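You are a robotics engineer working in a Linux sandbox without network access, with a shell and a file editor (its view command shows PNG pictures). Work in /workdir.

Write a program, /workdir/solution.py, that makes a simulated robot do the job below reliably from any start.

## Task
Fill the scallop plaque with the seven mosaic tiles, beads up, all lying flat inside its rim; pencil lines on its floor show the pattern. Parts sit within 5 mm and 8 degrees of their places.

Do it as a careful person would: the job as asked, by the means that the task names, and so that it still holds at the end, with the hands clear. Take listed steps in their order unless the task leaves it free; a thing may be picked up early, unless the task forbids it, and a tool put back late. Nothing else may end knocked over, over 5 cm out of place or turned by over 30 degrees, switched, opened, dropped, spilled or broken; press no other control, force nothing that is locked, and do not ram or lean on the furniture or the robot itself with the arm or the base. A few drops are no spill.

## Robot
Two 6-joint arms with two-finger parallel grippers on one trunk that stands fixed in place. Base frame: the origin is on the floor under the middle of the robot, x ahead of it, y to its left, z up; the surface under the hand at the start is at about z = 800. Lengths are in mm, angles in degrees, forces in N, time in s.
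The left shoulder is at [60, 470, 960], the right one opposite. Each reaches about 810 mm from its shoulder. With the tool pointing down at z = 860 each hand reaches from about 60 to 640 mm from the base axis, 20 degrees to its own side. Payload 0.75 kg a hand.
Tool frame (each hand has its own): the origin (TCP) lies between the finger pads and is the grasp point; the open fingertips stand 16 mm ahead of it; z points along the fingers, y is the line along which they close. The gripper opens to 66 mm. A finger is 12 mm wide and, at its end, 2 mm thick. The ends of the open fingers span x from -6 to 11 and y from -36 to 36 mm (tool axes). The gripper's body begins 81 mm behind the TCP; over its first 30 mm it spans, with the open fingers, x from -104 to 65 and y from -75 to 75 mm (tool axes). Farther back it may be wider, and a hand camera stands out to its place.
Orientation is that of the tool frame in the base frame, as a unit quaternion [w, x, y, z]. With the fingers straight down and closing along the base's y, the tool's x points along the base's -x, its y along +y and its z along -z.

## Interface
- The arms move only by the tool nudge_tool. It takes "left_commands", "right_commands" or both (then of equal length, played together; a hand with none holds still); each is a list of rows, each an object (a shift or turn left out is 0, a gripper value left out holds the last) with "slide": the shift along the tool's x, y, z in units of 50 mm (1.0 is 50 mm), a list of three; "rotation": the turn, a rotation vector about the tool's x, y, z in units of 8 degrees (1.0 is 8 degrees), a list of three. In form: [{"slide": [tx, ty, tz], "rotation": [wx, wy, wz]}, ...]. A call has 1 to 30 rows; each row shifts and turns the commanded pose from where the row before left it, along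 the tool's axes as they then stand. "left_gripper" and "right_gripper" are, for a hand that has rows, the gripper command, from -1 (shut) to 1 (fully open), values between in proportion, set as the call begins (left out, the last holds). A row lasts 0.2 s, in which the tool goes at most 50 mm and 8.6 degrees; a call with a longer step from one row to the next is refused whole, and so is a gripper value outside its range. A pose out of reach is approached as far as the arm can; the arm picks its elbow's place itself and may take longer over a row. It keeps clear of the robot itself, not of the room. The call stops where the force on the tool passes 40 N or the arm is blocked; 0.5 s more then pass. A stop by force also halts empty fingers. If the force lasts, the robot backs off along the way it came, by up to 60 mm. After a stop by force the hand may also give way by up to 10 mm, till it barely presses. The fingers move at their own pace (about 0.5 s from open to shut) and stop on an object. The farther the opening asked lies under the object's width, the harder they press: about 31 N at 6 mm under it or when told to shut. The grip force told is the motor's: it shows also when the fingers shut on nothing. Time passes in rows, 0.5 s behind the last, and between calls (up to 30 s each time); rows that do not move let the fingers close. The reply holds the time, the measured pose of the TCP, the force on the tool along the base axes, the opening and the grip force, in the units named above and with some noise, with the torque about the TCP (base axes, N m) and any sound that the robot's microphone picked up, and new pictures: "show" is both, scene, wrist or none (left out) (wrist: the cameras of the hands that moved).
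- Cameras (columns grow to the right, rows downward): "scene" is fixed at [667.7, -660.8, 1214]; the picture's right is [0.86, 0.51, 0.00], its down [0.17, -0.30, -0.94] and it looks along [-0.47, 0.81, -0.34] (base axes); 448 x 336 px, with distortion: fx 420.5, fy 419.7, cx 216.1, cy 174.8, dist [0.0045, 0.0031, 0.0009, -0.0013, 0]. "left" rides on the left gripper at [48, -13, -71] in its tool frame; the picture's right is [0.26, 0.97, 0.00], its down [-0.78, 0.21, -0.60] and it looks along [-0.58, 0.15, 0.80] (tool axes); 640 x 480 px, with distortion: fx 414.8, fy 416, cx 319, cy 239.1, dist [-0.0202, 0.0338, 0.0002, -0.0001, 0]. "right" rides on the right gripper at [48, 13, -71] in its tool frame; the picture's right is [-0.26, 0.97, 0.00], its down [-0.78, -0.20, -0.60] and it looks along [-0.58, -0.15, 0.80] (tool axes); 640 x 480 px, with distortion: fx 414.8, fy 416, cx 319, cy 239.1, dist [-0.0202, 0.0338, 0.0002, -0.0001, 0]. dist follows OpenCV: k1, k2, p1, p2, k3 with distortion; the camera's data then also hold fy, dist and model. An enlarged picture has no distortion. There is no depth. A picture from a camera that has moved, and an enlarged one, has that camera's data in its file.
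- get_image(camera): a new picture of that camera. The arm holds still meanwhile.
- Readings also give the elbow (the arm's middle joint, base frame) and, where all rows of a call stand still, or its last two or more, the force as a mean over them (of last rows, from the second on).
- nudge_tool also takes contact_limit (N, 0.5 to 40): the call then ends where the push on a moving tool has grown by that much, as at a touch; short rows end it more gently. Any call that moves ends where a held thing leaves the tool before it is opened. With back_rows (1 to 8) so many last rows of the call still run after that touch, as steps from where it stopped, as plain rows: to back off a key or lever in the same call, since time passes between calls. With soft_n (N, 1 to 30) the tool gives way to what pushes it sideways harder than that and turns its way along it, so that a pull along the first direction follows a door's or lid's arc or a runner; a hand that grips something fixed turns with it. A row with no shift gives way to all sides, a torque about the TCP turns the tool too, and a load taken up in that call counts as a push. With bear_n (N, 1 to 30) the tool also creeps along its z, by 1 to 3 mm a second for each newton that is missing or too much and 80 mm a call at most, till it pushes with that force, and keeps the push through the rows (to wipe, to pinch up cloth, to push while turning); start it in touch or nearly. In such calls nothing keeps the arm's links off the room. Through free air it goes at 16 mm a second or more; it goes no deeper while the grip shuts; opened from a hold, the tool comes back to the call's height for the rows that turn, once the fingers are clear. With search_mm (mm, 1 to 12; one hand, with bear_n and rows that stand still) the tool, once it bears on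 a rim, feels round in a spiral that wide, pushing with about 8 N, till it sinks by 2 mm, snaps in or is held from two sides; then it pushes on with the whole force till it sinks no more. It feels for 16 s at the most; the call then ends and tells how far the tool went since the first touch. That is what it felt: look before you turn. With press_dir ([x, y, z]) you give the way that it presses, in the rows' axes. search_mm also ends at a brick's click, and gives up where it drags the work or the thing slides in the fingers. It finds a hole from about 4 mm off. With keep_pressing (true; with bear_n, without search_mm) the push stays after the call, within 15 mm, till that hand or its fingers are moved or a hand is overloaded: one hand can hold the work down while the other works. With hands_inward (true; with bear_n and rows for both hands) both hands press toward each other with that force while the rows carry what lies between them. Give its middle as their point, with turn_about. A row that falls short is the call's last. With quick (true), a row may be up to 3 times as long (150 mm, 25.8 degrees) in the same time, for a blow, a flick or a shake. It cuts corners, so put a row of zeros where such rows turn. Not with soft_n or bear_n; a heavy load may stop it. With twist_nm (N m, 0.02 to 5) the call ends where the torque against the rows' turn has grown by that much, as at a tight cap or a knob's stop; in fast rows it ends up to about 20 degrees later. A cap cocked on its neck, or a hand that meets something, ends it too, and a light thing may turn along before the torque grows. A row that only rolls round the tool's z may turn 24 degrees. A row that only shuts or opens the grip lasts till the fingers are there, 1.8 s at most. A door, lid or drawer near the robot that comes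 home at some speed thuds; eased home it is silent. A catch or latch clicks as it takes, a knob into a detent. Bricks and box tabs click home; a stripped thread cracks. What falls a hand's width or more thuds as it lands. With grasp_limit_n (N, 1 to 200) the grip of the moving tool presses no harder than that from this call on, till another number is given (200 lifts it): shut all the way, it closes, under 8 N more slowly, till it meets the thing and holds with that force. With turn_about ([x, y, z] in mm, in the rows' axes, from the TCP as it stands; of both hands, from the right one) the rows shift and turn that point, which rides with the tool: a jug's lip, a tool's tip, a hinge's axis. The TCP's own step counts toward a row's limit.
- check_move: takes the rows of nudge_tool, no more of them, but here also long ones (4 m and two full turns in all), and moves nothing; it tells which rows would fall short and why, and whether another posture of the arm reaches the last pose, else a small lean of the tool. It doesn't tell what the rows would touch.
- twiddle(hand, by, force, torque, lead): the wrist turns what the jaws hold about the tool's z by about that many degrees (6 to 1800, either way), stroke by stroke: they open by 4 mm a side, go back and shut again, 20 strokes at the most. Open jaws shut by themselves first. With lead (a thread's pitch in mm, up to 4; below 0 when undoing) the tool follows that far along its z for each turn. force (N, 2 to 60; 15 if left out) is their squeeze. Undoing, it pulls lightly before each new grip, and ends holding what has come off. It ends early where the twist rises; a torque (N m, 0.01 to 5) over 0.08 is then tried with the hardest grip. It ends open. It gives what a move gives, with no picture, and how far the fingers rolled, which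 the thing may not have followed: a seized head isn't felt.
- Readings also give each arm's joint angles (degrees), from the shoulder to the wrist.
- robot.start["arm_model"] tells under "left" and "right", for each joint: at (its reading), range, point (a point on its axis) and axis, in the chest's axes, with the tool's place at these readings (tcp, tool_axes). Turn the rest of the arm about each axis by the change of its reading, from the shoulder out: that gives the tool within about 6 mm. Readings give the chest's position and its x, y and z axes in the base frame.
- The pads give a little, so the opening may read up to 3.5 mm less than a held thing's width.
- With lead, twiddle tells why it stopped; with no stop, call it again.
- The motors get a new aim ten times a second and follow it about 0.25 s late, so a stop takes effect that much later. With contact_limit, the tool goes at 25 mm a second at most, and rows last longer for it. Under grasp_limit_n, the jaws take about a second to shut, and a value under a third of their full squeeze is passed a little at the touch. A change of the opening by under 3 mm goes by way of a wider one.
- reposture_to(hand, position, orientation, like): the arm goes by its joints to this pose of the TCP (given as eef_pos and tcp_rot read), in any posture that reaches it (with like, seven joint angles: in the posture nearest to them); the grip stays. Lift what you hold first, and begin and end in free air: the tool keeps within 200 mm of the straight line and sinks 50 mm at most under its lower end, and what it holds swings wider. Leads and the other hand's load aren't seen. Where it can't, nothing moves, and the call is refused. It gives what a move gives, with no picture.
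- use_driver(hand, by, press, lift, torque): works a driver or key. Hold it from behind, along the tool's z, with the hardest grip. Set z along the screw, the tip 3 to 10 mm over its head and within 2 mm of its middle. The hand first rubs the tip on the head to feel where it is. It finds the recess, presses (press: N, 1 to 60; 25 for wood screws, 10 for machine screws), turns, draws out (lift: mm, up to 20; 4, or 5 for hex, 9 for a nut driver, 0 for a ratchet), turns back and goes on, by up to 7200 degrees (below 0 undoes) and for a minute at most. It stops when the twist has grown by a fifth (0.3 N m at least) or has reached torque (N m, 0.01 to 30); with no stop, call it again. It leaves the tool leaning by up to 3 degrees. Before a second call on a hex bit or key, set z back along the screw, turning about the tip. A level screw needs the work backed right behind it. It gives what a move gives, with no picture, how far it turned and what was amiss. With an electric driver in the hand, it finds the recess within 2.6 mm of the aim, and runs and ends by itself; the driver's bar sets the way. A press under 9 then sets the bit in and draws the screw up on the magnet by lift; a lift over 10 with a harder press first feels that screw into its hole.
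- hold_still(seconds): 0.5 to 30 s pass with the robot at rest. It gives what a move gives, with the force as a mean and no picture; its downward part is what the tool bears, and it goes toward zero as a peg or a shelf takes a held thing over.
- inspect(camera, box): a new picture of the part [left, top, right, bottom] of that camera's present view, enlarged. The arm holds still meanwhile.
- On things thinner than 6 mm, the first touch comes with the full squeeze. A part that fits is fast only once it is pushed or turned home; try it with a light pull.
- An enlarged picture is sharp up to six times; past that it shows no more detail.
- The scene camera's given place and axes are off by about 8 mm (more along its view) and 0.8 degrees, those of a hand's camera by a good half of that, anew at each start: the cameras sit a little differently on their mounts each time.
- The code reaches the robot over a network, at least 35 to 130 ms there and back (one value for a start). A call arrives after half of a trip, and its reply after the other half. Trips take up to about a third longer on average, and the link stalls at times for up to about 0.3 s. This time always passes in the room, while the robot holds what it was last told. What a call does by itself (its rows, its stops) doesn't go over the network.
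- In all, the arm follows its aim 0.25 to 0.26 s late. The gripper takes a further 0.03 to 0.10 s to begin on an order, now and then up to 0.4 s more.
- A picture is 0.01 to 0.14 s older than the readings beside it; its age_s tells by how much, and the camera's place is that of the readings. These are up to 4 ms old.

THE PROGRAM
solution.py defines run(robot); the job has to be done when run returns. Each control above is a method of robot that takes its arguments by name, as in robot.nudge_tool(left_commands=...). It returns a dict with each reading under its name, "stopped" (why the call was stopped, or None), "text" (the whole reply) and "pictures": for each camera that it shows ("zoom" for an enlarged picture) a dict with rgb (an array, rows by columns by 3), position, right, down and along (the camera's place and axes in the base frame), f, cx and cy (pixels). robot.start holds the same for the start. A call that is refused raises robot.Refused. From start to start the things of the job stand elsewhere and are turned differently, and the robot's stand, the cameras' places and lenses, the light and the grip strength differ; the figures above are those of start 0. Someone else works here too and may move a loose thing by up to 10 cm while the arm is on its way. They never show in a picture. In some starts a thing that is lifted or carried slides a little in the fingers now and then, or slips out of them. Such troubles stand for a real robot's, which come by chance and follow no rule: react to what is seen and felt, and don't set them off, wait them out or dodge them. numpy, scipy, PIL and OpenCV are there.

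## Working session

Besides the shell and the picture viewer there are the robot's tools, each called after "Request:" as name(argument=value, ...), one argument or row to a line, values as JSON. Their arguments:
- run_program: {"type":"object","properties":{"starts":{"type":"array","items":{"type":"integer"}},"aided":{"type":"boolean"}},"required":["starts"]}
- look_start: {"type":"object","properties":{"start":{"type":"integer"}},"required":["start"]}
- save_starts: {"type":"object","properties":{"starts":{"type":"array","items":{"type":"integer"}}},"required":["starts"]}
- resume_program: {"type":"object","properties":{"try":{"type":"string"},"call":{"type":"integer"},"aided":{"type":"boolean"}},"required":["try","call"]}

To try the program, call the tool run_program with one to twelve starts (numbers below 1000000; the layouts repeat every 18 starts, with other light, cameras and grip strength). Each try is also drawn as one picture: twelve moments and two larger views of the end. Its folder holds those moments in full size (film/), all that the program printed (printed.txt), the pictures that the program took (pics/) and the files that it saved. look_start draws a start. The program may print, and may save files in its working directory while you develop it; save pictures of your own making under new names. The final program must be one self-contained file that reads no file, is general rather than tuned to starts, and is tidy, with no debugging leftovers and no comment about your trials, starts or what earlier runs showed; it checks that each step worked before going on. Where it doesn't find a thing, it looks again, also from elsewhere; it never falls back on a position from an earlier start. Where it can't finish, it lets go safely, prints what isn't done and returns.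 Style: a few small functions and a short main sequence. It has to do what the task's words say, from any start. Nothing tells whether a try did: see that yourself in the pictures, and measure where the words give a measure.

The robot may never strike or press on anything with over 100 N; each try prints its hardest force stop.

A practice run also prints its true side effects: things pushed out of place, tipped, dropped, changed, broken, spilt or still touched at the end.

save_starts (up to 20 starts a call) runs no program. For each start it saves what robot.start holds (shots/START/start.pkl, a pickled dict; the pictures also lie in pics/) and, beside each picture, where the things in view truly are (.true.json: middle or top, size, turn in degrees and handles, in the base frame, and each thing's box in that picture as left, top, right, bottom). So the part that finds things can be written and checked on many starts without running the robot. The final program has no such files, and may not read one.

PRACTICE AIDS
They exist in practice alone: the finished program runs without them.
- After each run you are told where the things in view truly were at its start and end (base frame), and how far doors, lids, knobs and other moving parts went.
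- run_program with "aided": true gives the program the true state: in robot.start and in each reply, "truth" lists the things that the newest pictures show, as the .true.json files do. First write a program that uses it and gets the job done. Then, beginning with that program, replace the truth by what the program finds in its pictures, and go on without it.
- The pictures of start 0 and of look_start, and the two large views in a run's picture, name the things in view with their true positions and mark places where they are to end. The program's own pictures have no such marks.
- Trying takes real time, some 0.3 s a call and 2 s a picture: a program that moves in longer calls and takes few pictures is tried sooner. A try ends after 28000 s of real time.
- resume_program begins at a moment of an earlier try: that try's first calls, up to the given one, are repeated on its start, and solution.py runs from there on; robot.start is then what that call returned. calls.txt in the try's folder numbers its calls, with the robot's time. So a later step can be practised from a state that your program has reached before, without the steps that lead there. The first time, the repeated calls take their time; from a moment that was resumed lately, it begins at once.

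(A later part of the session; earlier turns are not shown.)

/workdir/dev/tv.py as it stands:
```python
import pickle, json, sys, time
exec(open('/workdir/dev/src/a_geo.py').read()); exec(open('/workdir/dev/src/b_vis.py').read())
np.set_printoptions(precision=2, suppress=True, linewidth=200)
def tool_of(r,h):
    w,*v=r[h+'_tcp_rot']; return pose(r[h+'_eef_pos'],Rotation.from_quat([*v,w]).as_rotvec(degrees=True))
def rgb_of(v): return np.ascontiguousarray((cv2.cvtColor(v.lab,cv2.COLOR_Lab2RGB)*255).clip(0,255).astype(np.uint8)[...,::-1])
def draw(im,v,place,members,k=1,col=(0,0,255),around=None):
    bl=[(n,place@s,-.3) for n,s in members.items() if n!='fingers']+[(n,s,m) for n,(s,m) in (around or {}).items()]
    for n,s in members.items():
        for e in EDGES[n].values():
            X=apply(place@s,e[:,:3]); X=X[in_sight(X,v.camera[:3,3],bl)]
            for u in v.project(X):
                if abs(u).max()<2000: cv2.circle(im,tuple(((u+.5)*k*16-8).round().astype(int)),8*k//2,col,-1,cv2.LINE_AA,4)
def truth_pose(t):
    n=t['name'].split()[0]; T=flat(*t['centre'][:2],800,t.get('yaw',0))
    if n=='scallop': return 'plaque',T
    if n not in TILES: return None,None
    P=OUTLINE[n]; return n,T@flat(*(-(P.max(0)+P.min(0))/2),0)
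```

```bash
cd /workdir; cat dev/src/c_arm.py
```

```text
# ---------------------------------------------------------------- the arms

SHOULDER = {'left': (60, 470, 960), 'right': (60, -470, 960)}
UPPER_ARM, FOREARM, HAND = 305.94, 300., 200.
LOWEST, HIGHEST = np.array([(-170, -85, 4, -170, 8, -174), (170, 80.5, 160, 170, 125, 174)])
DOWN = pose(turn=(0, 180, 0))
STICKING = np.array((.14, .85, .5, .12, .28, .13))
WIDE, NARROW, CARRY = 66, 34, 62
BODY = np.array([(x, y, -81, 1) for x in (-104, 65) for y in (-75, 75)])


def joints(side, tools):
    """Swing, lift, bend, roll, pitch and spin of an arm for tool poses; the bend is 0 out of reach."""
    x, y, z = np.moveaxis(tools[..., :3, 3] - HAND * tools[..., :3, 2] - SHOULDER[side], -1, 0)
    bend = np.arccos(np.clip((x * x + y * y + z * z - UPPER_ARM ** 2 - FOREARM ** 2) / (2 * UPPER_ARM * FOREARM), -1, 1))
    lift = np.arctan2(np.hypot(x, y), z) - np.arctan2(FOREARM * np.sin(bend), UPPER_ARM + FOREARM * np.cos(bend))
    swing = np.arctan2(y, x)
    forearm = Rotation.from_euler('ZY', np.stack([swing, lift + bend], -1).reshape(-1, 2)).inv().as_matrix()
    hand = forearm.reshape(*x.shape, 3, 3) @ tools[..., :3, :3]
    roll, spin = np.arctan2(hand[..., 1, 2], hand[..., 0, 2]), np.arctan2(hand[..., 2, 1], -hand[..., 2, 0])
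    return np.degrees(np.stack([swing, lift, bend, roll, np.arccos(hand[..., 2, 2].clip(-1, 1)), spin], -1))


def tool_at(side, angles):
    swing, lift, bend, roll, pitch, spin = angles
    return (flat(*SHOULDER[side], swing) @ pose(turn=(0, lift, 0)) @ pose((0, 0, UPPER_ARM), (0, bend, 0))
            @ flat(0, 0, FOREARM, roll) @ pose(turn=(0, pitch, 0)) @ flat(0, 0, HAND, spin))


class Arm:
    """One arm with its camera. Its joints droop and stick, so their aim has to lead the goal."""

    def __init__(self, robot, side):
        self.robot, self.side = robot, side
        self.read(robot.start)
        self.white = white_of(robot.start['pictures'][side])
        self.mount = inv(self.tool) @ camera_of(robot.start['pictures'][side])
        self.mount_error = None
        self.droop = np.array((0, -1.3, -.2, 0, 0, 0))
        self.aim = None

    def read(self, reply):
        w, *axis = reply[self.side + '_tcp_rot']
        self.tool = pose(reply[self.side + '_eef_pos'], Rotation.from_quat([*axis, w]).as_rotvec(degrees=True))
        self.angles = joints(self.side, self.tool)
        self.gap = reply[self.side + '_finger_gap']
        return reply

    def view(self, picture):
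        """The view of a picture; the open fingers in it tell how the camera sits on its mount."""
        self.tool = camera_of(picture) @ inv(self.mount)
        self.angles = joints(self.side, self.tool)
        view = View(picture, self.white)
        if self.mount_error is None and self.gap > WIDE - 1:
            fingers, share, _ = fit(view, self.tool, {'fingers': np.eye(4)}, (4, 4, 4, .2, .2, .2), 5.)
            self.mount_error = inv(fingers) @ self.tool if share > .7 else None
        if self.mount_error is not None:
            view.camera = self.tool @ self.mount_error @ self.mount
        return view

    def look(self):
        return self.view(self.robot.get_image(camera=self.side)['pictures'][self.side])

    def look_closely(self, point, half):
        """An enlarged view round a point, reaching half pixels to each side."""
        column, row = self.look().project(point[None])[0].clip((half, .75 * half), (640 - half, 480 - .75 * half))
        box = [int(column - half), int(row - .75 * half), int(column + half), int(row + .75 * half)]
        return self.view(self.robot.inspect(camera=self.side, box=box)['pictures']['zoom'])

    def take_over(self):
        """Give the arm a known aim, a little above where it is."""
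        goal = up(20) @ self.tool
        *axis, w = Rotation.from_matrix(goal[:3, :3]).as_quat().tolist()
        self.aim = joints(self.side, goal)
        try:
            self.read(self.robot.reposture_to(hand=self.side, position=goal[:3, 3].tolist(), orientation=[w, *axis]))
        except self.robot.Refused:
            self.aim = self.angles + self.droop

    def rows(self, aim, speed):
        """The rows that take the aim evenly in the joints to a new one, with no dip on the way."""
        for count in itertools.count(1):
            path = np.array([tool_at(self.side, angles) for angles in np.linspace(self.aim, aim, count + 1)])
            path[:, 2, 3] = np.maximum(path[:, 2, 3], np.linspace(path[0, 2, 3], path[-1, 2, 3], count + 1) - 3)
            steps = np.array([between(a, b) for a, b in zip(path, path[1:])])
            if norm(steps[:, :3], axis=1).max() <= speed / 5 and norm(steps[:, 3:], axis=1).max() <= 8.4:
                self.aim = aim
                return [{'slide': (step[:3] / 50).tolist(), 'rotation': (step[3:] / 8).tolist()} for step in steps]

    def play(self, rows, gap):
        grip = {} if gap is None else {self.side + '_gripper': 2 * gap / WIDE - 1}
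        for first in range(0, len(rows), 30):
            reply = self.read(self.robot.nudge_tool(**{self.side + '_commands': rows[first:first + 30]}, **grip))
            if reply['stopped']:
                self.take_over()
                raise Setback(f"the {self.side} arm was stopped: {reply['stopped']}")

    def grip(self, gap):
        self.play([{}] * 4, gap)

    def step(self, goal, gap=None, speed=200., learn=True):
        """One move to a goal. In free air, what is left of the way tells more about the droop."""
        start, end = self.angles, joints(self.side, goal)
        if end[2] == 0 or abs(end - end.clip(LOWEST, HIGHEST)).max() > 3:
            raise Setback(f'the {self.side} arm does not reach there')
        lead = self.droop + STICKING * np.clip((end - start) / .12, -1, 1)
        rows = self.rows((start + lead).clip(LOWEST, HIGHEST), 240) + self.rows((end + lead).clip(LOWEST, HIGHEST), speed)
        self.play(rows + [{}] * 2, gap)
        if learn:
            lead, moved = self.aim - self.angles, np.clip((self.angles - start) / .12, -1, 1)
            stuck = self.droop.clip(lead - STICKING, lead + STICKING)
            news = abs(moved) * (lead - STICKING * np.sign(moved)) + (1 - abs(moved)) * stuck - self.droop
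            self.droop = (self.droop + news - .65 * news.clip(-.3, .3)).clip(-4, 4)

    def go(self, goal, within=6., **options):
        for _ in range(2):
            self.step(goal, **options)
            if norm(self.tool[:3, 3] - goal[:3, 3]) < within:
                break

    def travel(self, goal, gap=None):
        """Go to a pose high over the table, straight up first if the hand is low."""
        if self.tool[2, 3] < TABLE + CARRY + 10:
            self.go(up(TABLE + CARRY + 25 - self.tool[2, 3]) @ self.tool, speed=120)
        self.go(goal, 10, gap=gap)

    def touch_down(self, goal):
        """Sink toward the goal in short steps until the hand no longer follows; tells if it met something."""
        for height in np.arange(self.tool[2, 3] - goal[2, 3] - 3, 0, -3):
            self.step(up(height) @ goal, learn=False)
            if self.tool[2, 3] - goal[2, 3] - height > 5:
                return True
        return False


# ---------------------------------------------------------------- planning

YAWS, LEANS = np.array(list(itertools.product(range(0, 360, 15), (0, 9, -9, 17, -17, 24, -24, -30, -35)))).T
ATTITUDES = np.array([flat(0, 0, 0, yaw) @ DOWN @ pose(turn=(0, lean, 0)) for yaw, lean in zip(YAWS, LEANS)])
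GRASPS = np.array([up(THICK + 10 + .05 * abs(lean)) @ attitude @ flat(-3, 0, -10) for attitude, lean in zip(ATTITUDES, LEANS)])


def viewpoints(distance):
    """Tool poses, one for each attitude, from which a point shows above the fingers."""
    return up(15) @ ATTITUDES @ flat(.36 * distance - 48, 0, 71 - .93 * distance)


def strain(side, tools):
    """How awkward tool poses are for an arm; infinite where the joints or the gripper have no room to spare."""
    angles = joints(side, tools)
    room = ((angles > LOWEST + (5, 5, 13, 5, 17, 9)) & (angles < HIGHEST - (5, 3, 5, 60, 3, 9))).all(-1)
    room &= (tools[..., 2, :] @ BODY.T).min(-1) > TABLE + 25
    return np.where(room, (np.maximum(45 - angles[..., 2], 0) / 14) ** 2 + (angles[..., 5] / 150) ** 4, np.inf)


def efforts(side, places):
    """For tile poses and each grasp: the effort of working there, and the spin of the wrist."""
    places = places[..., None, :, :]
    poses = places @ GRASPS, up(CARRY) @ places @ GRASPS, places @ viewpoints(190)
    effort = np.max([strain(side, tools) for tools in poses], 0) + (LEANS / np.where(LEANS < 0, 17, 22)) ** 2
    return effort, joints(side, poses[0])[..., 5]


def carrying(start, end, grasp=slice(None)):
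    """The cost of carrying a tile with one grasp or with each, from the efforts at both ends."""
    twist = abs(start[1] - end[1])
    return (2 + start[0] + end[0] + twist / 200 + np.where(twist > 110, abs(LEANS), 0))[..., grasp]


def laying(side, plaque, name):
    """The efforts at a cell; grasps count less whose camera looks on from over the plaque."""
    effort, spin = efforts(side, plaque @ CELL[name])
    facing = ATTITUDES[:, :2, 0] @ CELL[name][:2, 3] / 50
    return 2 * effort + (1 + facing) * .8, spin


def spots_turned(spots):
    return np.array([flat(x, y, TABLE, yaw) for x, y in spots for yaw in range(0, 360, 30)]).reshape(-1, 4, 4)


def route(place, plaque, name, spots, penalty):
    """The first leg of a tile's cheapest way to its cell: (cost, side, grasp, spot or None)."""
    stops = spots_turned(spots)
    first, options, onward = {}, [], []
    for side in SHOULDER:
        effort, spin = efforts(side, place)
        start, end, stop = (effort + penalty[side], spin), laying(side, plaque, name), efforts(side, stops)
        direct = carrying(start, end)
        options.append((direct.min(), side, direct.argmin(), None))
        first[side] = carrying(start, stop)
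        onward.append(carrying(stop, end).min(1))
    for side, cost in first.items() if len(stops) else ():
        cost = cost + np.min(onward, 0).clip(0, 60)[:, None] + 2
        stop, grasp = np.unravel_index(cost.argmin(), cost.shape)
        options.append((cost.min(), side, grasp, stops[stop]))
    return min(options, key=lambda option: option[0])


def clearances(name, place, laid):
    """The gaps that a tile at a place in the plaque leaves to the rim's sides and to the laid tiles."""
    def corners(tile, spot):
        return apply(spot, at_height(OUTLINE[tile], 0))[:, :2]

    def beyond(polygon, points):
        normals, offsets = sides(polygon)
        return (points @ normals.T - offsets).min(0).max()

    own, (normals, offsets) = corners(name, place), sides(WELL)
    others = [corners(other, spot) for other, spot in laid.items() if other != name]
    return np.r_[(offsets - own @ normals.T).min(0), [max(beyond(own, other), beyond(other, own)) for other in others]]


def best_place(name, cost):
    """The pose near a tile's cell with the least cost(pose, its offset from the cell)."""
    def at(x):
        return CELL[name] @ flat(x[0], x[1], 0, x[2])

    simplex = np.r_[np.zeros((1, 3)), np.eye(3)]
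    return at(minimize(lambda x: cost(at(x), x), np.zeros(3), method='Nelder-Mead', options={'initial_simplex': simplex}).x)


def entry_place(name, laid):
    """Where a tile goes down with the most room on all sides."""
    return best_place(name, lambda place, x: np.exp(-2 * clearances(name, place, laid)).sum() + .002 * (x * x) @ (1, 1, 4))


def snug_place(name, laid):
    """Where to push a tile, a little into the rim and its neighbours, to leave room for the others."""
    def cost(place, x):
        coming = {other: CELL[other] for other in TILES if other not in laid and other != name}
        room = np.exp(-.7 * clearances(name, place, coming)[len(WELL):]).sum()
        return room + 3 * (np.minimum(clearances(name, place, laid) + .6, 0) ** 2).sum() + .01 * x @ x

    return best_place(name, cost)
```

```bash
cd /workdir; cat dev/src/d_job.py dev/src/z_dbg.py
```

```text
# ---------------------------------------------------------------- the job

GROUND = np.stack(np.meshgrid(np.arange(150, 660, 10.), np.arange(-380, 600, 10.), [TABLE]), -1)[:, :, 0]
MIDDLE = flat(410, 90, TABLE)


class Job:
    """What is known of the table, and the steps that get one tile after the other into the plaque."""

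    def __init__(self, robot):
        self.arms = {side: Arm(robot, side) for side in SHOULDER}
        self.arm = self.arms['left']
        self.places = {}                                            # the plaque and the loose tiles, in the base frame
        self.missing = dict.fromkeys(('plaque', *TILES), MIDDLE)    # where to look for the things not found
        self.laid = {}                                              # the tiles that lie right, in the plaque
        self.tile = self.grasp = self.held = None                   # the tile in work, its grasp, its pose in the tool
        self.unseen = np.ones(GROUND.shape[:2])
        self.bare = np.zeros(GROUND.shape[:2], bool)
        self.penalty = {name: {side: np.zeros(len(GRASPS)) for side in SHOULDER} for name in TILES}
        self.random = np.random.default_rng(0)
        for side, arm in self.arms.items():
            self.scan(arm.view(robot.start['pictures'][side]))
        for arm in self.arms.values():
            arm.take_over()

    # finding things

    def group(self):
        return {'plaque': np.eye(4), **self.laid}

    def lose(self, name, last_seen):
        self.places.pop(name, None)
        self.missing[name] = flat(*last_seen[:2, 3], TABLE, yaw_of(last_seen))
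        self.unseen[:] = 1
        return Setback(f"the {name if name == 'plaque' else name + ' tile'} is not where it was")

    def scan(self, view):
        """Note the missing things that a view shows, and where the table is bare."""
        for name, near in list(self.missing.items()):
            place = locate(view, name, near, 520, self.group() if name == 'plaque' else None)
            if place is not None:
                self.places[name] = place
                del self.missing[name]
        light, tinted = (view.sample(view.channel(name), view.project(GROUND)) for name in ('light', 'tinted'))
        self.bare = (self.bare | (light > 1.8)) & ~(tinted > .5)
        near = norm(GROUND - view.camera[:3, 3], axis=2) < 520
        self.unseen[cv2.erode(np.uint8(near & ~np.isnan(light)), np.ones((7, 7))) > 0] *= .15

    def use(self, side):
        """The arm of this side, with the other one out of its way."""
        for arm in self.arms.values():
            if arm.side != side:
                self.park(arm)
        self.arm = self.arms[side]
        return self.arm

    def park(self, arm):
        rest = flat(330, SHOULDER[arm.side][1], 1040) @ DOWN
        if norm(between(rest, arm.tool)[:3]) > 80:
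            arm.travel(rest, WIDE)

    def look_from_above(self, point, distance, whim=0):
        """Bring a camera to where it has a point in view; whim varies the side that it looks from."""
        tools, costs = flat(*point[:2], TABLE) @ viewpoints(distance), {}
        for side, arm in self.arms.items():
            turning = abs(joints(side, tools)[:, 5] - arm.angles[5]) / 150
            costs[side] = strain(side, tools) + abs(LEANS - 17) / 15 + turning + 1.5 * (arm is not self.arm)
            costs[side] -= whim * np.cos(np.radians(YAWS) - self.random.uniform(0, 2 * np.pi))
        side = min(costs, key=lambda side: costs[side].min())
        if np.isfinite(costs[side].min()):
            self.use(side).travel(tools[costs[side].argmin()], WIDE)
        return self.arm

    def survey(self, at_least=0):
        """Look over the table for the missing things, first round the places where they were seen last."""
        for count in range(20):
            if count >= at_least and not self.missing:
                break
            centres = [near[:3, 3] for near in self.missing.values()] or [MIDDLE[:3, 3]]
            spread = np.min([norm((GROUND - centre) * (1, .6, 1), axis=2) for centre in centres], 0)
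            worth = cv2.blur(self.unseen / (1 + (spread / 170) ** 4), (15, 15), borderType=cv2.BORDER_CONSTANT)
            point = GROUND.reshape(-1, 3)[worth.argmax()]
            self.unseen[norm(GROUND - point, axis=2) < 80] *= .3
            self.scan(self.look_from_above(point, 340 if count < 8 else 270, count // 4).look())

    def free_spots(self, name):
        """Spots on the table with room for a tile."""
        disc = cv2.getStructuringElement(cv2.MORPH_ELLIPSE, (11, 11)).astype(np.float32)
        free = cv2.filter2D(np.float32(self.bare), -1, disc / disc.sum(), borderType=cv2.BORDER_CONSTANT) > .95
        for other, place in self.places.items():
            free &= norm(GROUND - place[:3, 3], axis=2) > (0 if other == name else 155 if other == 'plaque' else 100)
        return GROUND[::3, ::3][free[::3, ::3] & (GROUND[::3, ::3, 0] < 520)][:, :2]

    # handling a tile

    def pick(self, target):
        """Take the tile by its bead and lift it."""
        arm, name, grasp = self.arm, self.tile, GRASPS[self.grasp]
        arm.travel(self.places[name] @ viewpoints(190)[self.grasp], WIDE)
        place = locate(arm.look(), name, self.places[name], 130)
        if place is None:
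            raise self.lose(name, self.places[name])
        self.places[name] = place
        if not np.isfinite(carrying(efforts(arm.side, place), efforts(arm.side, target), self.grasp)):
            raise Setback(f'the {name} tile needs another grasp')
        for height in 34, 21, 11, 4, 0, 0, 0:
            arm.step(up(height) @ place @ grasp, WIDE if height > 30 else NARROW, 120)
            place, share, _ = fit(arm.look(), place, {name: np.eye(4)}, (8, 8, 6, 2, 2, 5), 4. if height > 30 else 2.5)
            if share < .45:
                raise self.lose(name, self.places[name])
            self.places[name] = place
            if height == 0 and (abs(between(place @ grasp, arm.tool)) < (2.5, 3, 1.8, 2, 3, 4)).all():
                break
        else:
            raise Setback(f'the fingers do not get round the bead of the {name} tile')
        arm.grip(0)
        self.held = inv(arm.tool) @ place
        arm.go(up(CARRY) @ arm.tool, 10, speed=120)
        self.check_hold(arm.look(), 3.)

    def check_hold(self, view, reach):
        """Measure how the tile sits in the fingers; gives its pose."""
        held, share = fit_held(view, self.arm.tool, self.tile, self.held, reach)
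        if share < .55:
            held, share = max((fit_held(view, self.arm.tool, self.tile, pose((0, 0, sunk), (0, tilt, 0)) @ self.held, 3.)
                               for sunk in (0, 5) for tilt in (0, -10, 10)), key=lambda found: found[1])
        if self.arm.gap < 8 or share < .4:
            raise Setback(f'the {self.tile} tile does not sit in the fingers')
        self.held = held
        return self.arm.tool @ held

    def carry(self, place, **options):
        self.arm.step(place @ inv(self.held), **options)

    def let_go(self):
        """Ease the arm, open the fingers and draw them up past the bead."""
        self.arm.step(self.arm.tool, learn=False)
        self.places[self.tile] = self.arm.tool @ self.held
        self.held = None
        self.arm.grip(NARROW)
        self.arm.step(up(35) @ self.arm.tool, speed=100)

    def set_down(self, spot):
        self.arm.travel(up(CARRY) @ spot @ inv(self.held))
        self.check_hold(self.arm.look(), 2.)
        for height in 42, 33, 26:
            self.carry(up(height) @ spot)
        if not self.arm.touch_down(up(-30) @ spot @ inv(self.held)):
            self.bare &= norm(GROUND - spot[:3, 3], axis=2) > 60
            raise Setback('no table was felt')
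        self.let_go()

    def put_back(self):
        """Get the hand free after a setback: set the tile down nearby, unless it has left the fingers."""
        arm, place = self.arm, self.arm.tool @ self.held
        if arm.gap < 8:
            self.held = None
            arm.grip(NARROW)
            raise self.lose(self.tile, place)
        stops = spots_turned([*self.free_spots(self.tile), self.places[self.tile][:2, 3]])
        cost = carrying(efforts(arm.side, place), efforts(arm.side, stops), self.grasp)
        self.set_down(stops[np.argmin(cost + norm(stops[:, :3, 3] - place[:3, 3], axis=1) / 200)])

    # laying a tile

    def track(self, reach):
        """Look at the held tile and the plaque; gives the tile's pose in the plaque."""
        view = self.arm.look()
        tile = self.check_hold(view, 1.5)
        slack, around = np.array((1, 1, 1, .3, .3, .4)) * reach, {self.tile: (tile, 1.5)}
        shifts = itertools.product((0, -reach, reach), repeat=2) if reach > 5 else [(0, 0)]
        fits = [fit(view, self.places['plaque'] @ flat(x, y, 0), self.group(), slack, min(reach, 5), around) for x, y in shifts]
        plaque, share, _ = max(fits, key=lambda found: found[1] * found[2] ** .5)
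        if share < .5:
            raise self.lose('plaque', self.places['plaque'])
        self.places['plaque'] = plaque
        return inv(plaque) @ tile

    def guide(self, place, height):
        """One step of the held tile toward a height over a place in the plaque; gives where it got to."""
        self.carry(self.places['plaque'] @ up(height) @ place, speed=100, learn=height > THICK)
        return self.track(2 if height < 25 else 4)

    def insert(self, entry, heights):
        """Lower the held tile by sight; tells whether it got down between the rim and its neighbours."""
        for height in heights:
            place = self.guide(entry, height)
        if clearances(self.tile, place, self.laid).min() < -.3:
            return False
        for height in 5, 2, .5:
            place = self.guide(entry, height)
            if height < 5 and apply(place, at_height(OUTLINE[self.tile], 0))[:, 2].max() < FLOOR + 4:
                return True
        return False

    def lay(self):
        """Put the held tile into its cell and push it snug."""
        entry = entry_place(self.tile, self.laid)
        self.arm.travel(up(CARRY - 10) @ self.places['plaque'] @ entry @ inv(self.held))
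        self.track(14)
        for height in 40, 30, 23:
            self.guide(entry, height)
        for attempt in range(10):
            aside = flat(*self.random.normal(0, .5, 2) * (attempt > 2), 0)
            if self.insert(entry @ aside, (17, 12.5, 9)):
                break
            self.guide(entry, 22)
        else:
            raise Setback(f'the {self.tile} tile does not go in')
        snug = snug_place(self.tile, self.laid) if len(self.laid) < len(TILES) - 1 else entry
        for height in 1.2, 0:
            self.guide(snug, height)
        self.let_go()

    def inspect(self):
        """Look at the plaque from above and keep as laid the tiles that lie flat in their cells."""
        plaque = self.places['plaque']
        inside = [name for name in TILES if name in self.places and norm(between(plaque @ CELL[name], self.places[name])[:2]) < 12]
        doubtful = self.laid | {name: inv(plaque) @ self.places.pop(name) for name in inside}
        self.laid, group = {}, {'plaque': np.eye(4), **doubtful}
        for whim in 0, 2, 4:
            view = self.look_from_above(plaque[:3, 3], 300, whim).look_closely(plaque[:3, 3], 190)
            found = locate(view, 'plaque', plaque, 130, group)
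            if found is not None:
                plaque = self.places['plaque'] = found
                for name in list(doubtful):
                    place, share, _ = fit(view, plaque @ group[name], {name: np.eye(4)}, (3, 3, 2, 5, 5, 4), 2., others(group, plaque, name))
                    error = between(plaque @ CELL[name], place)
                    doubtful[name] = inv(plaque) @ place if share > .45 else None
                    if share > .45 and norm(error[:2]) < 4.2 and abs(error[5]) < 6 and norm(error[3:5]) < 3 and error[2] < 3:
                        level = plaque @ CELL[name] @ flat(*error[:2], 0, error[5])
                        level = fit(view, level, {name: np.eye(4)}, (3, 3, .01, .01, .01, 4), 1., others(group, plaque, name))[0]
                        self.laid[name] = inv(plaque) @ level
                        del doubtful[name]
            if not doubtful:
                return
        for name, spot in doubtful.items():
            if spot is None:
                self.lose(name, plaque @ group[name])
            else:
                self.places[name] = plaque @ spot

    def advance(self, name):
        """Bring a tile one leg nearer to its cell."""
        plaque = self.places['plaque']
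        cost, side, grasp, spot = route(self.places[name], plaque, name, self.free_spots(name), self.penalty[name])
        if not np.isfinite(cost):
            raise Setback(f'the {name} tile is out of reach')
        self.use(side)
        self.tile, self.grasp = name, grasp
        self.penalty[name][side] += np.cos(np.radians(YAWS - YAWS[grasp])).clip(0) ** 4
        self.pick(plaque @ CELL[name] if spot is None else spot)
        if spot is None:
            self.lay()
            self.inspect()
        else:
            self.set_down(spot)


def others(group, plaque, name):
    return {other: (plaque @ place, -.3) for other, place in group.items() if other != name}


def run(robot):
    job = Job(robot)
    job.survey(4)
    for _ in range(30):
        todo = [name for name in TILES if name not in job.laid]
        try:
            if job.held is not None:
                job.put_back()
            elif job.missing:
                job.survey()
            elif todo:
                job.advance(todo[0])
            else:
                break
        except Setback as setback:
            print(setback)
    for arm in job.arms.values():
        job.park(arm)
    print('laid', list(job.laid), 'missing', list(job.missing))


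# ---------------------------------------------------------------- development logging
import pickle, time, traceback, sys
np.set_printoptions(precision=1, suppress=True, linewidth=220)
_L = dict(calls=[], fits=[], notes=[]); _n = [0]; _t = [0.]; _txt = open('trace.txt', 'w')
def note(*a):
    print(f'[{_n[0]} {_t[0]:.0f}]', *a, file=_txt, flush=True)
class _Robot:
    def __init__(s, r): s._r = r; s.start = r.start; s.Refused = r.Refused
    def __getattr__(s, name):
        def call(**k):
            r = getattr(s._r, name)(**k); _n[0] += 1; _t[0] = r.get('t', _t[0])
            for c, p in (r.get('pictures') or {}).items(): p['tag'] = (_n[0], c)
            _L['calls'].append((name, k, {a: b for a, b in r.items() if a != 'pictures'}))
            if r['stopped'] or 'ound' in r['text']: note('TEXT', r['stopped'], [l for l in r['text'].split('\n') if 'ound' in l][:2])
            return r
        return call
_vinit = View.__init__
def _view(s, picture, white):
    _vinit(s, picture, white); s.tag = picture.get('tag'); s.args = ({k: v for k, v in picture.items() if k != 'rgb'}, white)
View.__init__ = _view
_fit = fit
def fit(view, guess, members, slack, reach=4., around=None):
    r = _fit(view, guess, members, slack, reach, around)
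    _L['fits'].append((view.tag, sys._getframe(1).f_code.co_name, guess, members, slack, reach, around, r))
    return r
def _wrap(cls, name, after):
    f = getattr(cls, name) if cls else globals()[name]
    def g(*a, **k):
        r = f(*a, **k); after(r, *a, **k); return r
    setattr(cls, name, g) if cls else globals().__setitem__(name, g)
def _xyz(T): return between(np.eye(4), T)
def _keep(v, s, picture): _L.setdefault('views', {})[v.tag] = (v.args, v.camera, cv2.imencode('.webp', picture['rgb'], [cv2.IMWRITE_WEBP_QUALITY, 101])[1], s.tool)
_wrap(Arm, 'view', _keep)
_wrap(Arm, 'step', lambda r, s, goal, *a, **k: (_L.setdefault('steps', []).append((_n[0], s.side, goal, s.aim, s.angles, s.droop, k.get('learn', True))), note('      step', s.side[0], goal[:3, 3], 'err', s.tool[:3, 3] - goal[:3, 3], goal[:3, :3] @ between(goal, s.tool)[3:], 'droop', s.droop.round(1).tolist(), s.gap)))
_wrap(None, 'route', lambda r, place, plaque, name, spots, *a: note('ROUTE', name, _xyz(place), len(spots), 'cost %.1f' % r[0], r[1], YAWS[r[2]], LEANS[r[2]], None if r[3] is None else _xyz(r[3])))
_wrap(None, 'locate', lambda r, view, name, *a, **k: r is not None and note(' locate', name, _xyz(r), [(round(f[-1][1], 2), f[-1][2]) for f in _L['fits'][-6:] if f[-1][0] is r]))
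def _hold(r, s, *a):
    s._h = 'bead %s axis %.1f yaw %.1f %.2f' % (apply(s.held, np.array([0, 0, 16.5]))[::2], np.degrees(np.arctan2(s.held[0, 2], -s.held[2, 2])), np.degrees(np.arctan2(s.held[1, 0], -s.held[0, 0])), _L['fits'][-1][-1][1])
    if sys._getframe(2).f_code.co_name != 'track': note(' hold', s.tile, s._h)
_wrap(Job, 'check_hold', _hold)
_wrap(Job, 'track', lambda r, s, reach: note('  track', s.tile, between(_L['aim'], r), 'clear %.1f' % clearances(s.tile, r, s.laid).min(), '%.2f' % _L['fits'][-1][-1][1], _L['fits'][-1][-1][2], s._h))
_wrap(None, 'entry_place', lambda r, name, laid: (_L.__setitem__('aim', r), note('ENTRY', name, between(CELL[name], r)[[0, 1, 5]], 'clear %.2f' % clearances(name, r, laid).min())))
_wrap(None, 'snug_place', lambda r, name, laid: (_L.__setitem__('aim', r), note('SNUG', name, between(CELL[name], r)[[0, 1, 5]])))
_wrap(Job, 'insert', lambda r, s, *a: note('INSERT', s.tile, r))
_wrap(Arm, 'touch_down', lambda r, s, *a: note('TOUCH', r))
_wrap(Job, 'inspect', lambda r, s, *a: note('LAID', *[f'{n} {between(CELL[n], p)[[0, 1, 5]]} {clearances(n, p, s.laid).min():.1f};' for n, p in s.laid.items()]))
_sinit = Setback.__init__
def _setback(s, *a): _sinit(s, *a); note('SETBACK', *a)
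Setback.__init__ = _setback
_run = run
def run(robot):
    for c, p in robot.start['pictures'].items(): p['tag'] = (0, c)
    t0 = time.time()
    try: _run(_Robot(robot))
    except Exception: traceback.print_exc(); note(traceback.format_exc())
    print('calls', _n[0], 'robot s', _t[0], 'real s', round(time.time() - t0), 'cpu', round(time.process_time()))
    pickle.dump(_L, open('log.pkl', 'wb'))
```

```bash
cd /workdir; cat dev/c7.py; cat dev/ov.py; cat dev/t2.py; grep -E "ROUTE|ENTRY|INSERT|LAID|SETBACK|TOUCH|TEXT|SNUG" runs/013_start3/trace.txt | cut -c1-260 | head -90
```

```text
import pickle,sys,numpy as np
exec(open('/workdir/dev/core.py').read())
from scipy.optimize import minimize
np.set_printoptions(precision=2, suppress=True, linewidth=200)
D=pickle.load(open('/tmp/steps.pkl','rb'))
for key,rows in D.items():
    for r in rows:
        T=tool_at(key[1],r['q']); r['J']=np.array([(tool_at(key[1],r['q']+.01*e)[:3,3]-T[:3,3])/.01 for e in np.eye(6)]).T
        r['short']=norm(tool_at(key[1],r['start'])[:3,3]-T[:3,3])<25
def run(p,show=False):
    E=[];F=[]
    for key,rows in D.items():
        d=np.array([0,0,-.3,0,0,0.])
        for r in rows:
            if not r['learn']: continue
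            s1,s2=np.sin(np.radians([r['q'][1],r['q'][1]+r['q'][2]])); load=s1+.6*s2
            c=np.array([0,p[0]-p[1]*load,0,0,0,0]); h=np.array([p[4],p[2]+p[3]*load,p[5],p[6],p[7],p[8]])
            pred=np.clip(r['start'],r['aim']-c-d-h,r['aim']-c-d+h)
            if r['short']: E.append(r['J']@(r['q']-pred)); F.append(r['q'][2]<50)
            lead=r['aim']-r['q']-c; mv=r['q']-r['start']
            m=np.clip((abs(mv)-p[11])/.15,0,1)
            seen=m*(lead-h*np.sign(mv))+(1-m)*d.clip(lead-h,lead+h)
            d=d+(p[9] if r['short'] else p[10])*(seen-d)
    E=np.array(E);F=np.array(F); lat=norm(E[:,:2],axis=1)
    if show: print(p,'\n near lat p50/p90',np.percentile(lat[~F],[50,90]),'z',np.percentile(abs(E[~F,2]),[50,90]),'far',np.percentile(lat[F],[50,90]),np.percentile(abs(E[F,2]),[50,90]))
    return lat.clip(0,3).mean()+.3*abs(E[:,2]).clip(0,6).mean()
# what the run had
E=np.array([r['J']@(r['q']-r['goal']) for rows in D.values() for r in rows if r['learn'] and r['short']]);F=np.array([r['q'][2]<50 for rows in D.values() for r in rows if r['learn'] and r['short']]);lat=norm(E[:,:2],axis=1)
print('actual near',np.percentile(lat[~F],[50,90]),np.percentile(abs(E[~F,2]),[50,90]),'far',np.percentile(lat[F],[50,90]),np.percentile(abs(E[F,2]),[50,90]))
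p=np.array([.1,1.2,.49,.5,.14,.41,.08,.17,.1,.3,.3,.05]); print(run(p,True))
r=minimize(run,p,method='Powell',options=dict(maxfev=900,xtol=.02,ftol=1e-3)); print(run(r.x,True))
from tv import *
def load(run):
    return pickle.load(open(f'/workdir/runs/{run}/log.pkl','rb'))
def view_of(L,tag):
    (pic,white),cam,png,tool=L['views'][tag]; v=View({**pic,'rgb':cv2.imdecode(png,1)},white); v.camera=cam; v.tool=tool; return v
def overlay(L,n,k=1,plain=False):
    tag=[t for t in L["views"] if t[0]>=n][0]; n=tag[0]; v=view_of(L,tag); im=cv2.resize(rgb_of(v),None,fx=k,fy=k,interpolation=cv2.INTER_CUBIC); best={}
    for t,fn,guess,members,slack,reach,around,r in L['fits']:
        key=tuple(members)
        if t==tag and (key not in best or r[1]*r[2]**.5>best[key][0][1]*best[key][0][2]**.5): best[key]=(r,members,around)
    y=0
    for key,(r,members,around) in best.items():
        if not plain: draw(im,v,r[0],members,k,(0,0,255) if 'plaque' in key else (0,255,0),around)
        y+=16; cv2.putText(im,f'{n} {key[0]} {r[1]:.2f} {r[2]}',(4,im.shape[0]-y),0,.5,(0,255,255),1)
    return im
if __name__=='__main__':
    L=load(sys.argv[1]); cols=int(sys.argv[2]); k=2 if 'x2' in sys.argv else 1
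    ims=[overlay(L,int(n),k,'plain' in sys.argv) for n in sys.argv[3:] if n.isdigit()]
    if 'top' in sys.argv: ims=[im[:300*k] for im in ims]
    while len(ims)%cols: ims.append(ims[0]*0)
    cv2.imwrite('v.png',np.vstack([np.hstack(ims[i:i+cols]) for i in range(0,len(ims),cols)]))
from tv import *
exec(open('/workdir/dev/core.py').read())
for n in range(18):
    T={}
    for c in ('left','right','scene'):
        T.update(truth_pose(t) for t in json.load(open(f'../shots/{n}/pics/000_{c}.true.json'))['things'])
    T.pop(None,None)
    if len(T)<8: print(n,'incomplete',list(T)); continue
    xs=min(p[0,3] for p in T.values())
    out=[]; t0=time.time()
    for name in TILES:
        spots=[(x,y) for x in np.arange(150,520,30) for y in np.arange(-200,450,30) if x>=xs and all(norm(p[:2,3]-(x,y))>(0 if o==name else 155 if o=='plaque' else 100) for o,p in T.items())]
        pl=T[name]; s=name+':'
        for leg in range(3):
            c,side,g,spot=route(pl,T['plaque'],name,spots,{'left':0,'right':0}); s+=f'{side[0]}{LEANS[g]}'+(f'({c:.0f})' if leg==0 else '')
            if spot is None: break
            pl=spot
        T.pop(name); out.append(s)
    print(n,T['plaque'][:2,3],*out,'%.1f'%(time.time()-t0))
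laid={}
for name in TILES:
    e=entry_place(name,laid); s=snug_place(name,laid); print(name,between(CELL[name],e)[[0,1,5]],clearances(name,e,laid).min(),between(CELL[name],s)[[0,1,5]]); laid[name]=s
[11 21] ROUTE yellow [426.7 -77.8 795.5  -2.1   0.3  11. ] 9 cost 16.4 right 45 0 [ 450. -170.  800.    0.    0.  -30.]
[16 30] SETBACK the yellow tile is not where it was
[20 36] ROUTE yellow [474.1 -75.7 796.   -2.5   0.3   7.2] 19 cost 14.6 left 300 -30 [510. 490. 800.   0.   0.  30.]
[61 96] TOUCH False
[61 96] SETBACK no table was felt
[62 99] SETBACK the left arm does not reach there
[78 121] TOUCH True
[81 126] ROUTE yellow [452.7 369.3 800.1  -0.3  -0.5  -0.3] 10 cost 3.2 left 0 0 None
[97 144] ENTRY yellow [ 0.   3.1 -0. ] clear 2.71
[115 164] INSERT yellow True
[115 164] SNUG yellow [ 0.1 -1.4  0. ]
[126 178] LAID yellow [-1.8  1.6  0.2] 0.3;
[126 178] ROUTE teal [ 422.5 -276.6  805.5   -3.9   -0.2  146.7] 13 cost 14.8 right 180 0 [ 390. -110.  800.    0.    0.  -60.]
[158 228] TOUCH True
[161 232] ROUTE teal [ 392.1 -108.1  800.3    0.9   -0.1  -59.9] 13 cost 10.2 left 165 24 None
[179 257] SETBACK the fingers do not get round the bead of the teal tile
[179 257] ROUTE teal [ 383.5 -108.3  801.1   -0.    -2.4  -62.2] 13 cost 9.4 left 165 24 None
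[197 276] SETBACK the fingers do not get round the bead of the teal tile
[197 276] ROUTE teal [ 388.  -116.3  801.    -0.    -2.3  -62.4] 13 cost 11.5 left 165 24 None
[215 297] ENTRY teal [ 4.8  8.  -3.5] clear 1.18
[233 316] INSERT teal True
[233 316] SNUG teal [-1.5 -0.4  0. ]
[243 328] LAID yellow [-0.2  0.1  1.8] -0.1; teal [ 0.6 -0.9 -0.2] 0.1;
[243 328] ROUTE blue [608.4  33.1 791.1  -2.4   0.5 -89.9] 13 cost 17.9 left 60 -35 None
[259 349] ENTRY blue [-3.   4.5  1.7] clear 1.58
[277 368] INSERT blue True
[277 368] SNUG blue [ 0.8 -1.2 -0. ]
[287 382] LAID yellow [-0.1 -0.3  1.3] -0.1; teal [ 0.7 -0.9 -0.2] 0.1; blue [-0.2  0.8 -0.6] 0.5;
[287 382] ROUTE purple [ 539.2 -245.2  802.4   -0.8    3.5  136.9] 17 cost 14.9 right 180 0 [ 390. -110.  800.    0.    0.  -60.]
[319 430] TOUCH True
[322 435] ROUTE purple [ 391.1 -107.1  800.6    1.    -0.1  -60. ] 17 cost 10.0 left 165 24 None
[340 462] ENTRY purple [ 4.2 -0.9 -0.3] clear 1.76
[358 482] INSERT purple True
[358 482] SNUG purple [-1.6  0.2  0.4]
[369 495] LAID yellow [-0.2 -0.3  1.3] -0.1; teal [ 0.6 -1.   0. ] 0.0; blue [-0.2  0.8 -0.7] 0.5; purple [ 1.2 -1.5  0.7] 0.2;
[369 495] ROUTE orange [563.7 334.3 804.8  -0.8  -0.8 113.1] 20 cost 10.9 left 300 0 [510. 370. 800.   0.   0. -30.]
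[400 539] TOUCH True
[403 544] ROUTE orange [512.1 370.3 800.7   0.2  -0.7 -30. ] 20 cost 6.1 left 45 -17 None
[419 563] ENTRY orange [-6.8  1.6 -0.3] clear 1.64
[437 585] INSERT orange True
[437 585] SNUG orange [ 1.9 -0.7 -0.2]
[447 597] LAID yellow [-0.1 -0.3  0.4] -0.1; teal [ 0.8 -0.8  0.4] -0.1; blue [-0.5 -1.1  0.4] 0.1; purple [ 1.1 -1.4  1. ] 0.1; orange [-3.1 -1.5 -0.2] 0.3;
[447 597] ROUTE green [423.6 246.7 804.   -2.2   1.  174.8] 27 cost 7.7 left 195 17 None
[464 619] ENTRY green [-0.4  0.7 -0. ] clear -0.61
[478 637] INSERT green False
[486 645] INSERT green False
[494 653] INSERT green False
[502 661] INSERT green False
[510 670] INSERT green False
[518 678] INSERT green False
[526 687] INSERT green False
[534 695] INSERT green False
[542 704] INSERT green False
[550 712] INSERT green False
[552 714] SETBACK the green tile does not go in
[569 740] TOUCH True
[572 744] ROUTE green [ 420.9  249.   799.1    0.8   -1.1 -120.2] 27 cost 4.9 left 60 -9 None
[588 765] ENTRY green [-0.4  0.7 -0. ] clear -0.61
[602 782] INSERT green False
[610 790] INSERT green False
[618 799] INSERT green False
[626 807] INSERT green False
[634 816] INSERT green False
[642 824] INSERT green False
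[650 833] INSERT green False
[658 841] INSERT green False
[666 849] INSERT green False
[674 858] INSERT green False
[676 860] SETBACK the green tile does not go in
[693 885] TOUCH True
[696 890] ROUTE green [425.6 244.9 801.4   0.3  -0.9 -90. ] 27 cost 6.1 left 30 -17 None
[712 908] ENTRY green [-0.4  0.7 -0. ] clear -0.61
[726 925] INSERT green False
[734 934] INSERT green False
[742 942] INSERT green False
[750 950] INSERT green False
[758 960] INSERT green False
[766 968] INSERT green False
[774 977] INSERT green False
[782 985] INSERT green False
[790 993] INSERT green False
[798 1002] INSERT green False
[800 1004] SETBACK the green tile does not go in
[816 1028] TOUCH True
[819 1032] ROUTE green [428.4 246.2 802.3   0.4  -0.7 -89.7] 27 cost 6.4 left 75 -17 None
[835 1051] ENTRY green [-0.4  0.7 -0. ] clear -0.61
[849 1068] INSERT green False
[857 1076] INSERT green False
[865 1085] INSERT green False
[873 1093] INSERT green False
```

```bash
cd /workdir; for s in 0 7 9; do grep -E "ROUTE|ENTRY|INSERT|LAID|SETBACK|TOUCH|TEXT|SNUG" runs/013_start$s/trace.txt | cut -c1-300; echo; done
```

```text
[12 28] ROUTE yellow [398.4  12.7 793.5   2.1   1.1  38.5] 23 cost 3.1 left 270 -9 None
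[29 52] SETBACK the fingers do not get round the bead of the yellow tile
[29 52] ROUTE yellow [406.8   9.  799.4   0.9   1.8  41.9] 23 cost 4.0 left 300 -9 None
[46 72] ENTRY yellow [ 0.   3.1 -0. ] clear 2.71
[64 91] INSERT yellow True
[64 91] SNUG yellow [ 0.1 -1.4  0. ]
[74 104] LAID yellow [ 0.4 -0.7  0.2] -0.1;
[74 104] ROUTE teal [ 305.2 -136.   795.5    2.     3.3  -22.1] 28 cost 6.5 right 60 0 [300.  10. 800.   0.   0.   0.]
[79 116] SETBACK the teal tile is not where it was
[82 121] ROUTE teal [ 300.5 -213.4  796.5    1.8    2.1  -26.7] 44 cost 6.6 right 120 0 [300.  10. 800.   0.   0.   0.]
[112 161] TOUCH True
[115 166] ROUTE teal [301.   11.2 801.6   0.5  -0.1   0.2] 44 cost 2.5 left 225 0 None
[134 194] ENTRY teal [ 2.6  3.  -0.5] clear 1.78
[152 213] INSERT teal True
[152 213] SNUG teal [-1.3 -0.7  0. ]
[162 225] LAID yellow [ 0.3 -0.7  0.2] -0.1; teal [-0.4  0.5  0.2] 0.2;
[162 225] ROUTE blue [400.1 362.6 800.5  -0.6   1.4 -19.7] 47 cost 2.3 left 345 0 None
[177 245] ENTRY blue [-2.9  4.2  0.3] clear 1.55
[195 265] INSERT blue True
[195 265] SNUG blue [ 0.8 -1.2 -0. ]
[206 278] LAID yellow [ 0.4 -0.6  0.2] 0.0; teal [-0.3  0.7  0. ] 0.1; blue [ 0.6 -0.2  0.1] 0.1;
[206 278] ROUTE purple [ 444.  -138.6  783.7    1.9    2.    -1.4] 67 cost 7.3 right 45 0 [300.  10. 800.   0.   0.   0.]
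[237 324] TOUCH True
[240 329] ROUTE purple [301.3  12.3 802.1   0.7  -0.3   0.2] 67 cost 3.2 left 225 0 None
[257 356] ENTRY purple [ 6.9 -0.4 -1.1] clear 1.48
[275 376] INSERT purple True
[275 376] SNUG purple [-1.6  0.2  0.4]
[285 388] LAID yellow [ 0.2 -0.6  0.1] 0.1; teal [-0.2  0.4  0.3] 0.3; blue [ 0.6 -0.2  0.1] 0.1; purple [-0.8 -0.   0.4] 0.1;
[285 388] ROUTE orange [376.  428.2 802.3  -2.    0.5   3.4] 71 cost 2.2 left 15 0 None
[300 411] ENTRY orange [-4.7  0.6  0.1] clear 1.87
[318 432] INSERT orange True
[318 432] SNUG orange [ 2.1 -1.  -0.2]
[328 444] LAID yellow [ 0.4 -0.5  0.2] 0.1; teal [-0.3  0.5  0.3] 0.2; blue [ 0.4 -0.5 -0. ] 0.1; purple [-0.8  0.1  0.4] 0.0; orange [ 1.6 -1.   0.1] -0.3;
[328 444] ROUTE green [293.7 292.3 797.8  -1.9   0.5   4.2] 71 cost 2.6 left 30 0 None
[343 465] ENTRY green [ 0.3 -1.8  0.1] clear 1.81
[361 486] INSERT green True
[361 486] SNUG green [0.3 1.3 0. ]
[371 498] LAID yellow [ 0.4 -0.5  0.2] 0.1; teal [-0.3  0.7  0.3] 0.1; blue [ 0.4 -0.5 -0. ] 0.1; purple [-0.7  0.2  0.3] -0.0; orange [ 1.5 -1.   0.1] -0.3; green [-0.6 -0.5  0. ] 1.0;
[371 498] ROUTE pink [524.6 442.6 794.9  -0.3   2.3  67.3] 74 cost 2.8 left 270 0 None
[386 520] ENTRY pink [-0.2 -0.6  0.1] clear 0.90
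[404 543] INSERT pink True
[414 555] LAID yellow [ 0.4 -0.5  0.2] 0.1; teal [-0.3  0.6  0.2] 0.1; blue [ 0.5 -0.5 -0. ] 0.1; purple [-0.7  0.2  0.3] 0.0; orange [ 1.5 -1.1  0. ] -0.2; green [-0.7 -0.6  0.1] 0.7; pink [-0.8 -0.3  0.1] 0.6;

[19 44] ROUTE yellow [ 263.5 -157.9  795.2    0.7   -3.2  173.1] 31 cost 4.1 right 330 0 None
[37 69] ENTRY yellow [ 0.   3.1 -0. ] clear 2.71
[55 92] INSERT yellow True
[55 92] SNUG yellow [ 0.1 -1.4  0. ]
[65 103] LAID yellow [-0.5 -0.3 -0.5] 0.2;
[65 103] ROUTE teal [ 317.4 -246.1  771.2    1.4    1.4  -70. ] 31 cost 2.4 right 150 0 None
[80 124] ENTRY teal [ 3.4  4.9 -1.2] clear 1.53
[98 144] INSERT teal True
[98 144] SNUG teal [-1.3 -0.7  0. ]
[108 156] LAID yellow [-0.4 -0.4 -0. ] 0.2; teal [ 0.1 -0.7 -0.2] 0.2;
[108 156] ROUTE blue [415.7 270.1 797.2   2.2   2.3 -54.9] 40 cost 5.6 left 345 -17 None
[124 182] ENTRY blue [-2.7  3.5  0.2] clear 1.62
[142 202] INSERT blue True
[142 202] SNUG blue [ 0.8 -1.2 -0. ]
[153 216] LAID yellow [ 0.1 -0.4  0.1] 0.3; teal [ 0.3 -1.   0.2] 0.2; blue [ 0.9 -0.6 -0.2] -0.4;
[153 216] ROUTE purple [ 371.3 -200.1  797.6    2.9   -1.2   70.2] 42 cost 6.6 right 315 17 None
[170 241] ENTRY purple [ 3.9 -1.  -0.3] clear 1.80
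[188 263] INSERT purple True
[188 263] SNUG purple [-1.6  0.2  0.4]
[198 275] LAID yellow [-0.1 -0.6  0.3] 0.0; teal [ 0.3 -1.2 -0. ] 0.2; blue [ 0.5 -0.4 -0. ] 0.1; purple [-0.2  0.6  0. ] 0.1;
[198 275] ROUTE orange [464.4 382.3 801.8   3.2  -0.9  81. ] 48 cost 3.8 left 345 -9 None
[214 300] ENTRY orange [-4.5  0.5 -0. ] clear 1.90
[232 322] INSERT orange True
[232 322] SNUG orange [ 2.1 -1.  -0.2]
[242 334] LAID yellow [ 0.1 -0.7  0.2] -0.1; teal [ 0.4 -1.3  0.1] 0.2; blue [ 0.7 -1.1 -0.3] -0.7; purple [-0.   0.5 -0.2] 0.2; orange [ 2.  -1.7 -0.1] -0.3;
[242 334] ROUTE green [310.1 192.4 800.7   1.7   1.8 -84.4] 45 cost 2.8 left 30 0 None
[257 354] ENTRY green [ 0.9 -2.  -0.1] clear 1.79
[275 376] INSERT green True
[275 376] SNUG green [0.3 1.3 0. ]
[286 390] LAID yellow [-0.  -0.7  0.3] -0.0; teal [ 0.5 -1.3 -0. ] 0.2; blue [ 0.5 -0.9 -0.3] -0.4; purple [-0.   0.5 -0.2] 0.2; orange [ 1.9 -1.7 -0.3] -0.2; green [-0.1  0.5  0. ] 0.3;
[286 390] ROUTE pink [245.2 331.1 811.    2.2  -0.9  74.7] 56 cost 3.6 left 270 0 None
[301 411] ENTRY pink [ 0.4 -0.3  0.2] clear 0.84
[319 434] INSERT pink True
[331 450] LAID yellow [ 0.  -0.7  0.1] -0.0; teal [-0.  -0.8  0.3] 0.1; blue [ 0.6 -0.9 -0.2] -0.3; purple [-0.   0.4 -0.1] 0.3; orange [ 2.  -1.6 -0.2] -0.3; green [-0.2  0.4  0.2] 0.3; pink [ 0.8 -0.6 -0.3] 0.8;

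[22 54] ROUTE yellow [410.4 -60.7 798.    1.1  -0.5 125.5] 50 cost 9.0 right 345 -9 [390.  10. 800.   0.   0.  60.]
[58 101] TOUCH True
[61 106] ROUTE yellow [389.    8.6 803.   -0.3   0.6  60. ] 50 cost 3.9 left 315 0 None
[80 132] ENTRY yellow [ 0.   3.1 -0. ] clear 2.71
[98 152] INSERT yellow True
[98 152] SNUG yellow [ 0.1 -1.4  0. ]
[108 163] LAID yellow [-0.2 -0.5 -0.3] 0.2;
[108 163] ROUTE teal [ 348.2 -155.9  798.7    1.7   -0.6  103. ] 62 cost 9.0 right 300 -9 [390.  10. 800.   0.   0. 120.]
[139 206] TOUCH True
[142 210] ROUTE teal [391.7  11.6 802.2  -0.3  -0.7 120. ] 62 cost 4.4 left 120 0 None
[159 235] ENTRY teal [ 3.1  4.2 -0.9] clear 1.62
[173 253] INSERT teal False
[185 263] INSERT teal True
[185 263] SNUG teal [-1.3 -0.7  0. ]
[195 274] LAID yellow [-0.2 -0.4 -0.1] 0.3; teal [-0.7  0.1 -0. ] 0.1;
[195 274] ROUTE blue [451.4 110.8 795.8   2.3   4.7 100.5] 65 cost 3.3 left 315 0 None
[210 293] ENTRY blue [-2.8  3.9  0.2] clear 1.58
[228 315] INSERT blue True
[228 315] SNUG blue [ 0.8 -1.2 -0. ]
[238 326] LAID yellow [-0.  -0.4 -0.2] 0.3; teal [-0.6  0.1  0.1] 0.1; blue [0.9 0.2 0. ] -0.2;
[238 326] ROUTE purple [259.  -14.9 803.2   1.4   2.   66.3] 73 cost 3.5 left 120 0 None
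[253 345] ENTRY purple [ 5.5 -0.6 -0.7] clear 1.59
[271 368] INSERT purple True
[271 368] SNUG purple [-1.6  0.2  0.4]
[281 379] LAID yellow [-0.2 -0.4 -0.1] 0.3; teal [-0.5 -0.4  0.2] -0.0; blue [0.7 0.2 0. ] -0.0; purple [-1.4 -1.  -0. ] -0.2;
[281 379] ROUTE orange [443.8 237.5 791.4  -1.6   3.1  10.3] 79 cost 2.3 left 15 0 None
[296 398] ENTRY orange [-5.3  0.9  0. ] clear 1.79
[314 418] INSERT orange True
[314 418] SNUG orange [ 2.1 -1.  -0.2]
[324 429] LAID yellow [-0.2 -0.3  0. ] 0.4; teal [-0.5 -0.3  0.2] 0.0; blue [ 0.7 -0.2  0. ] 0.1; purple [-1.4 -1.  -0. ] -0.1; orange [ 1.5 -0.9  0. ] -0.3;
[324 429] ROUTE green [323.6 386.8 793.1   1.8   3.2  75.2] 87 cost 3.4 left 15 0 None
[339 452] ENTRY green [-0.2 -1.9 -0. ] clear 2.09
[357 474] INSERT green True
[357 474] SNUG green [0.3 1.3 0. ]
[367 485] LAID yellow [-0.2 -0.3  0. ] 0.4; teal [-0.6 -0.3  0.5] -0.2; blue [ 0.7 -0.2 -0. ] 0.1; purple [-1.3 -1.  -0. ] -0.1; orange [ 1.5 -0.9  0. ] -0.3; green [1.  0.4 0.1] -0.0;
[367 485] ROUTE pink [ 223.2  329.8  798.9   -4.1    1.2 -118.8] 88 cost 3.2 left 30 0 None
[382 506] ENTRY pink [ 0.2 -0.2 -0. ] clear 1.00
[400 526] INSERT pink True
[410 537] LAID yellow [-0.2 -0.3  0.1] 0.3; teal [-0.5 -0.3  0.2] 0.1; blue [ 0.7 -0.2  0.1] -0.0; purple [-1.4 -1.   0. ] -0.1; orange [ 1.5 -0.9 -0. ] -0.2; green [1.  0.5 0.1] -0.1; pink [ 0.4 -0.8  0. ] 0.3;
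```

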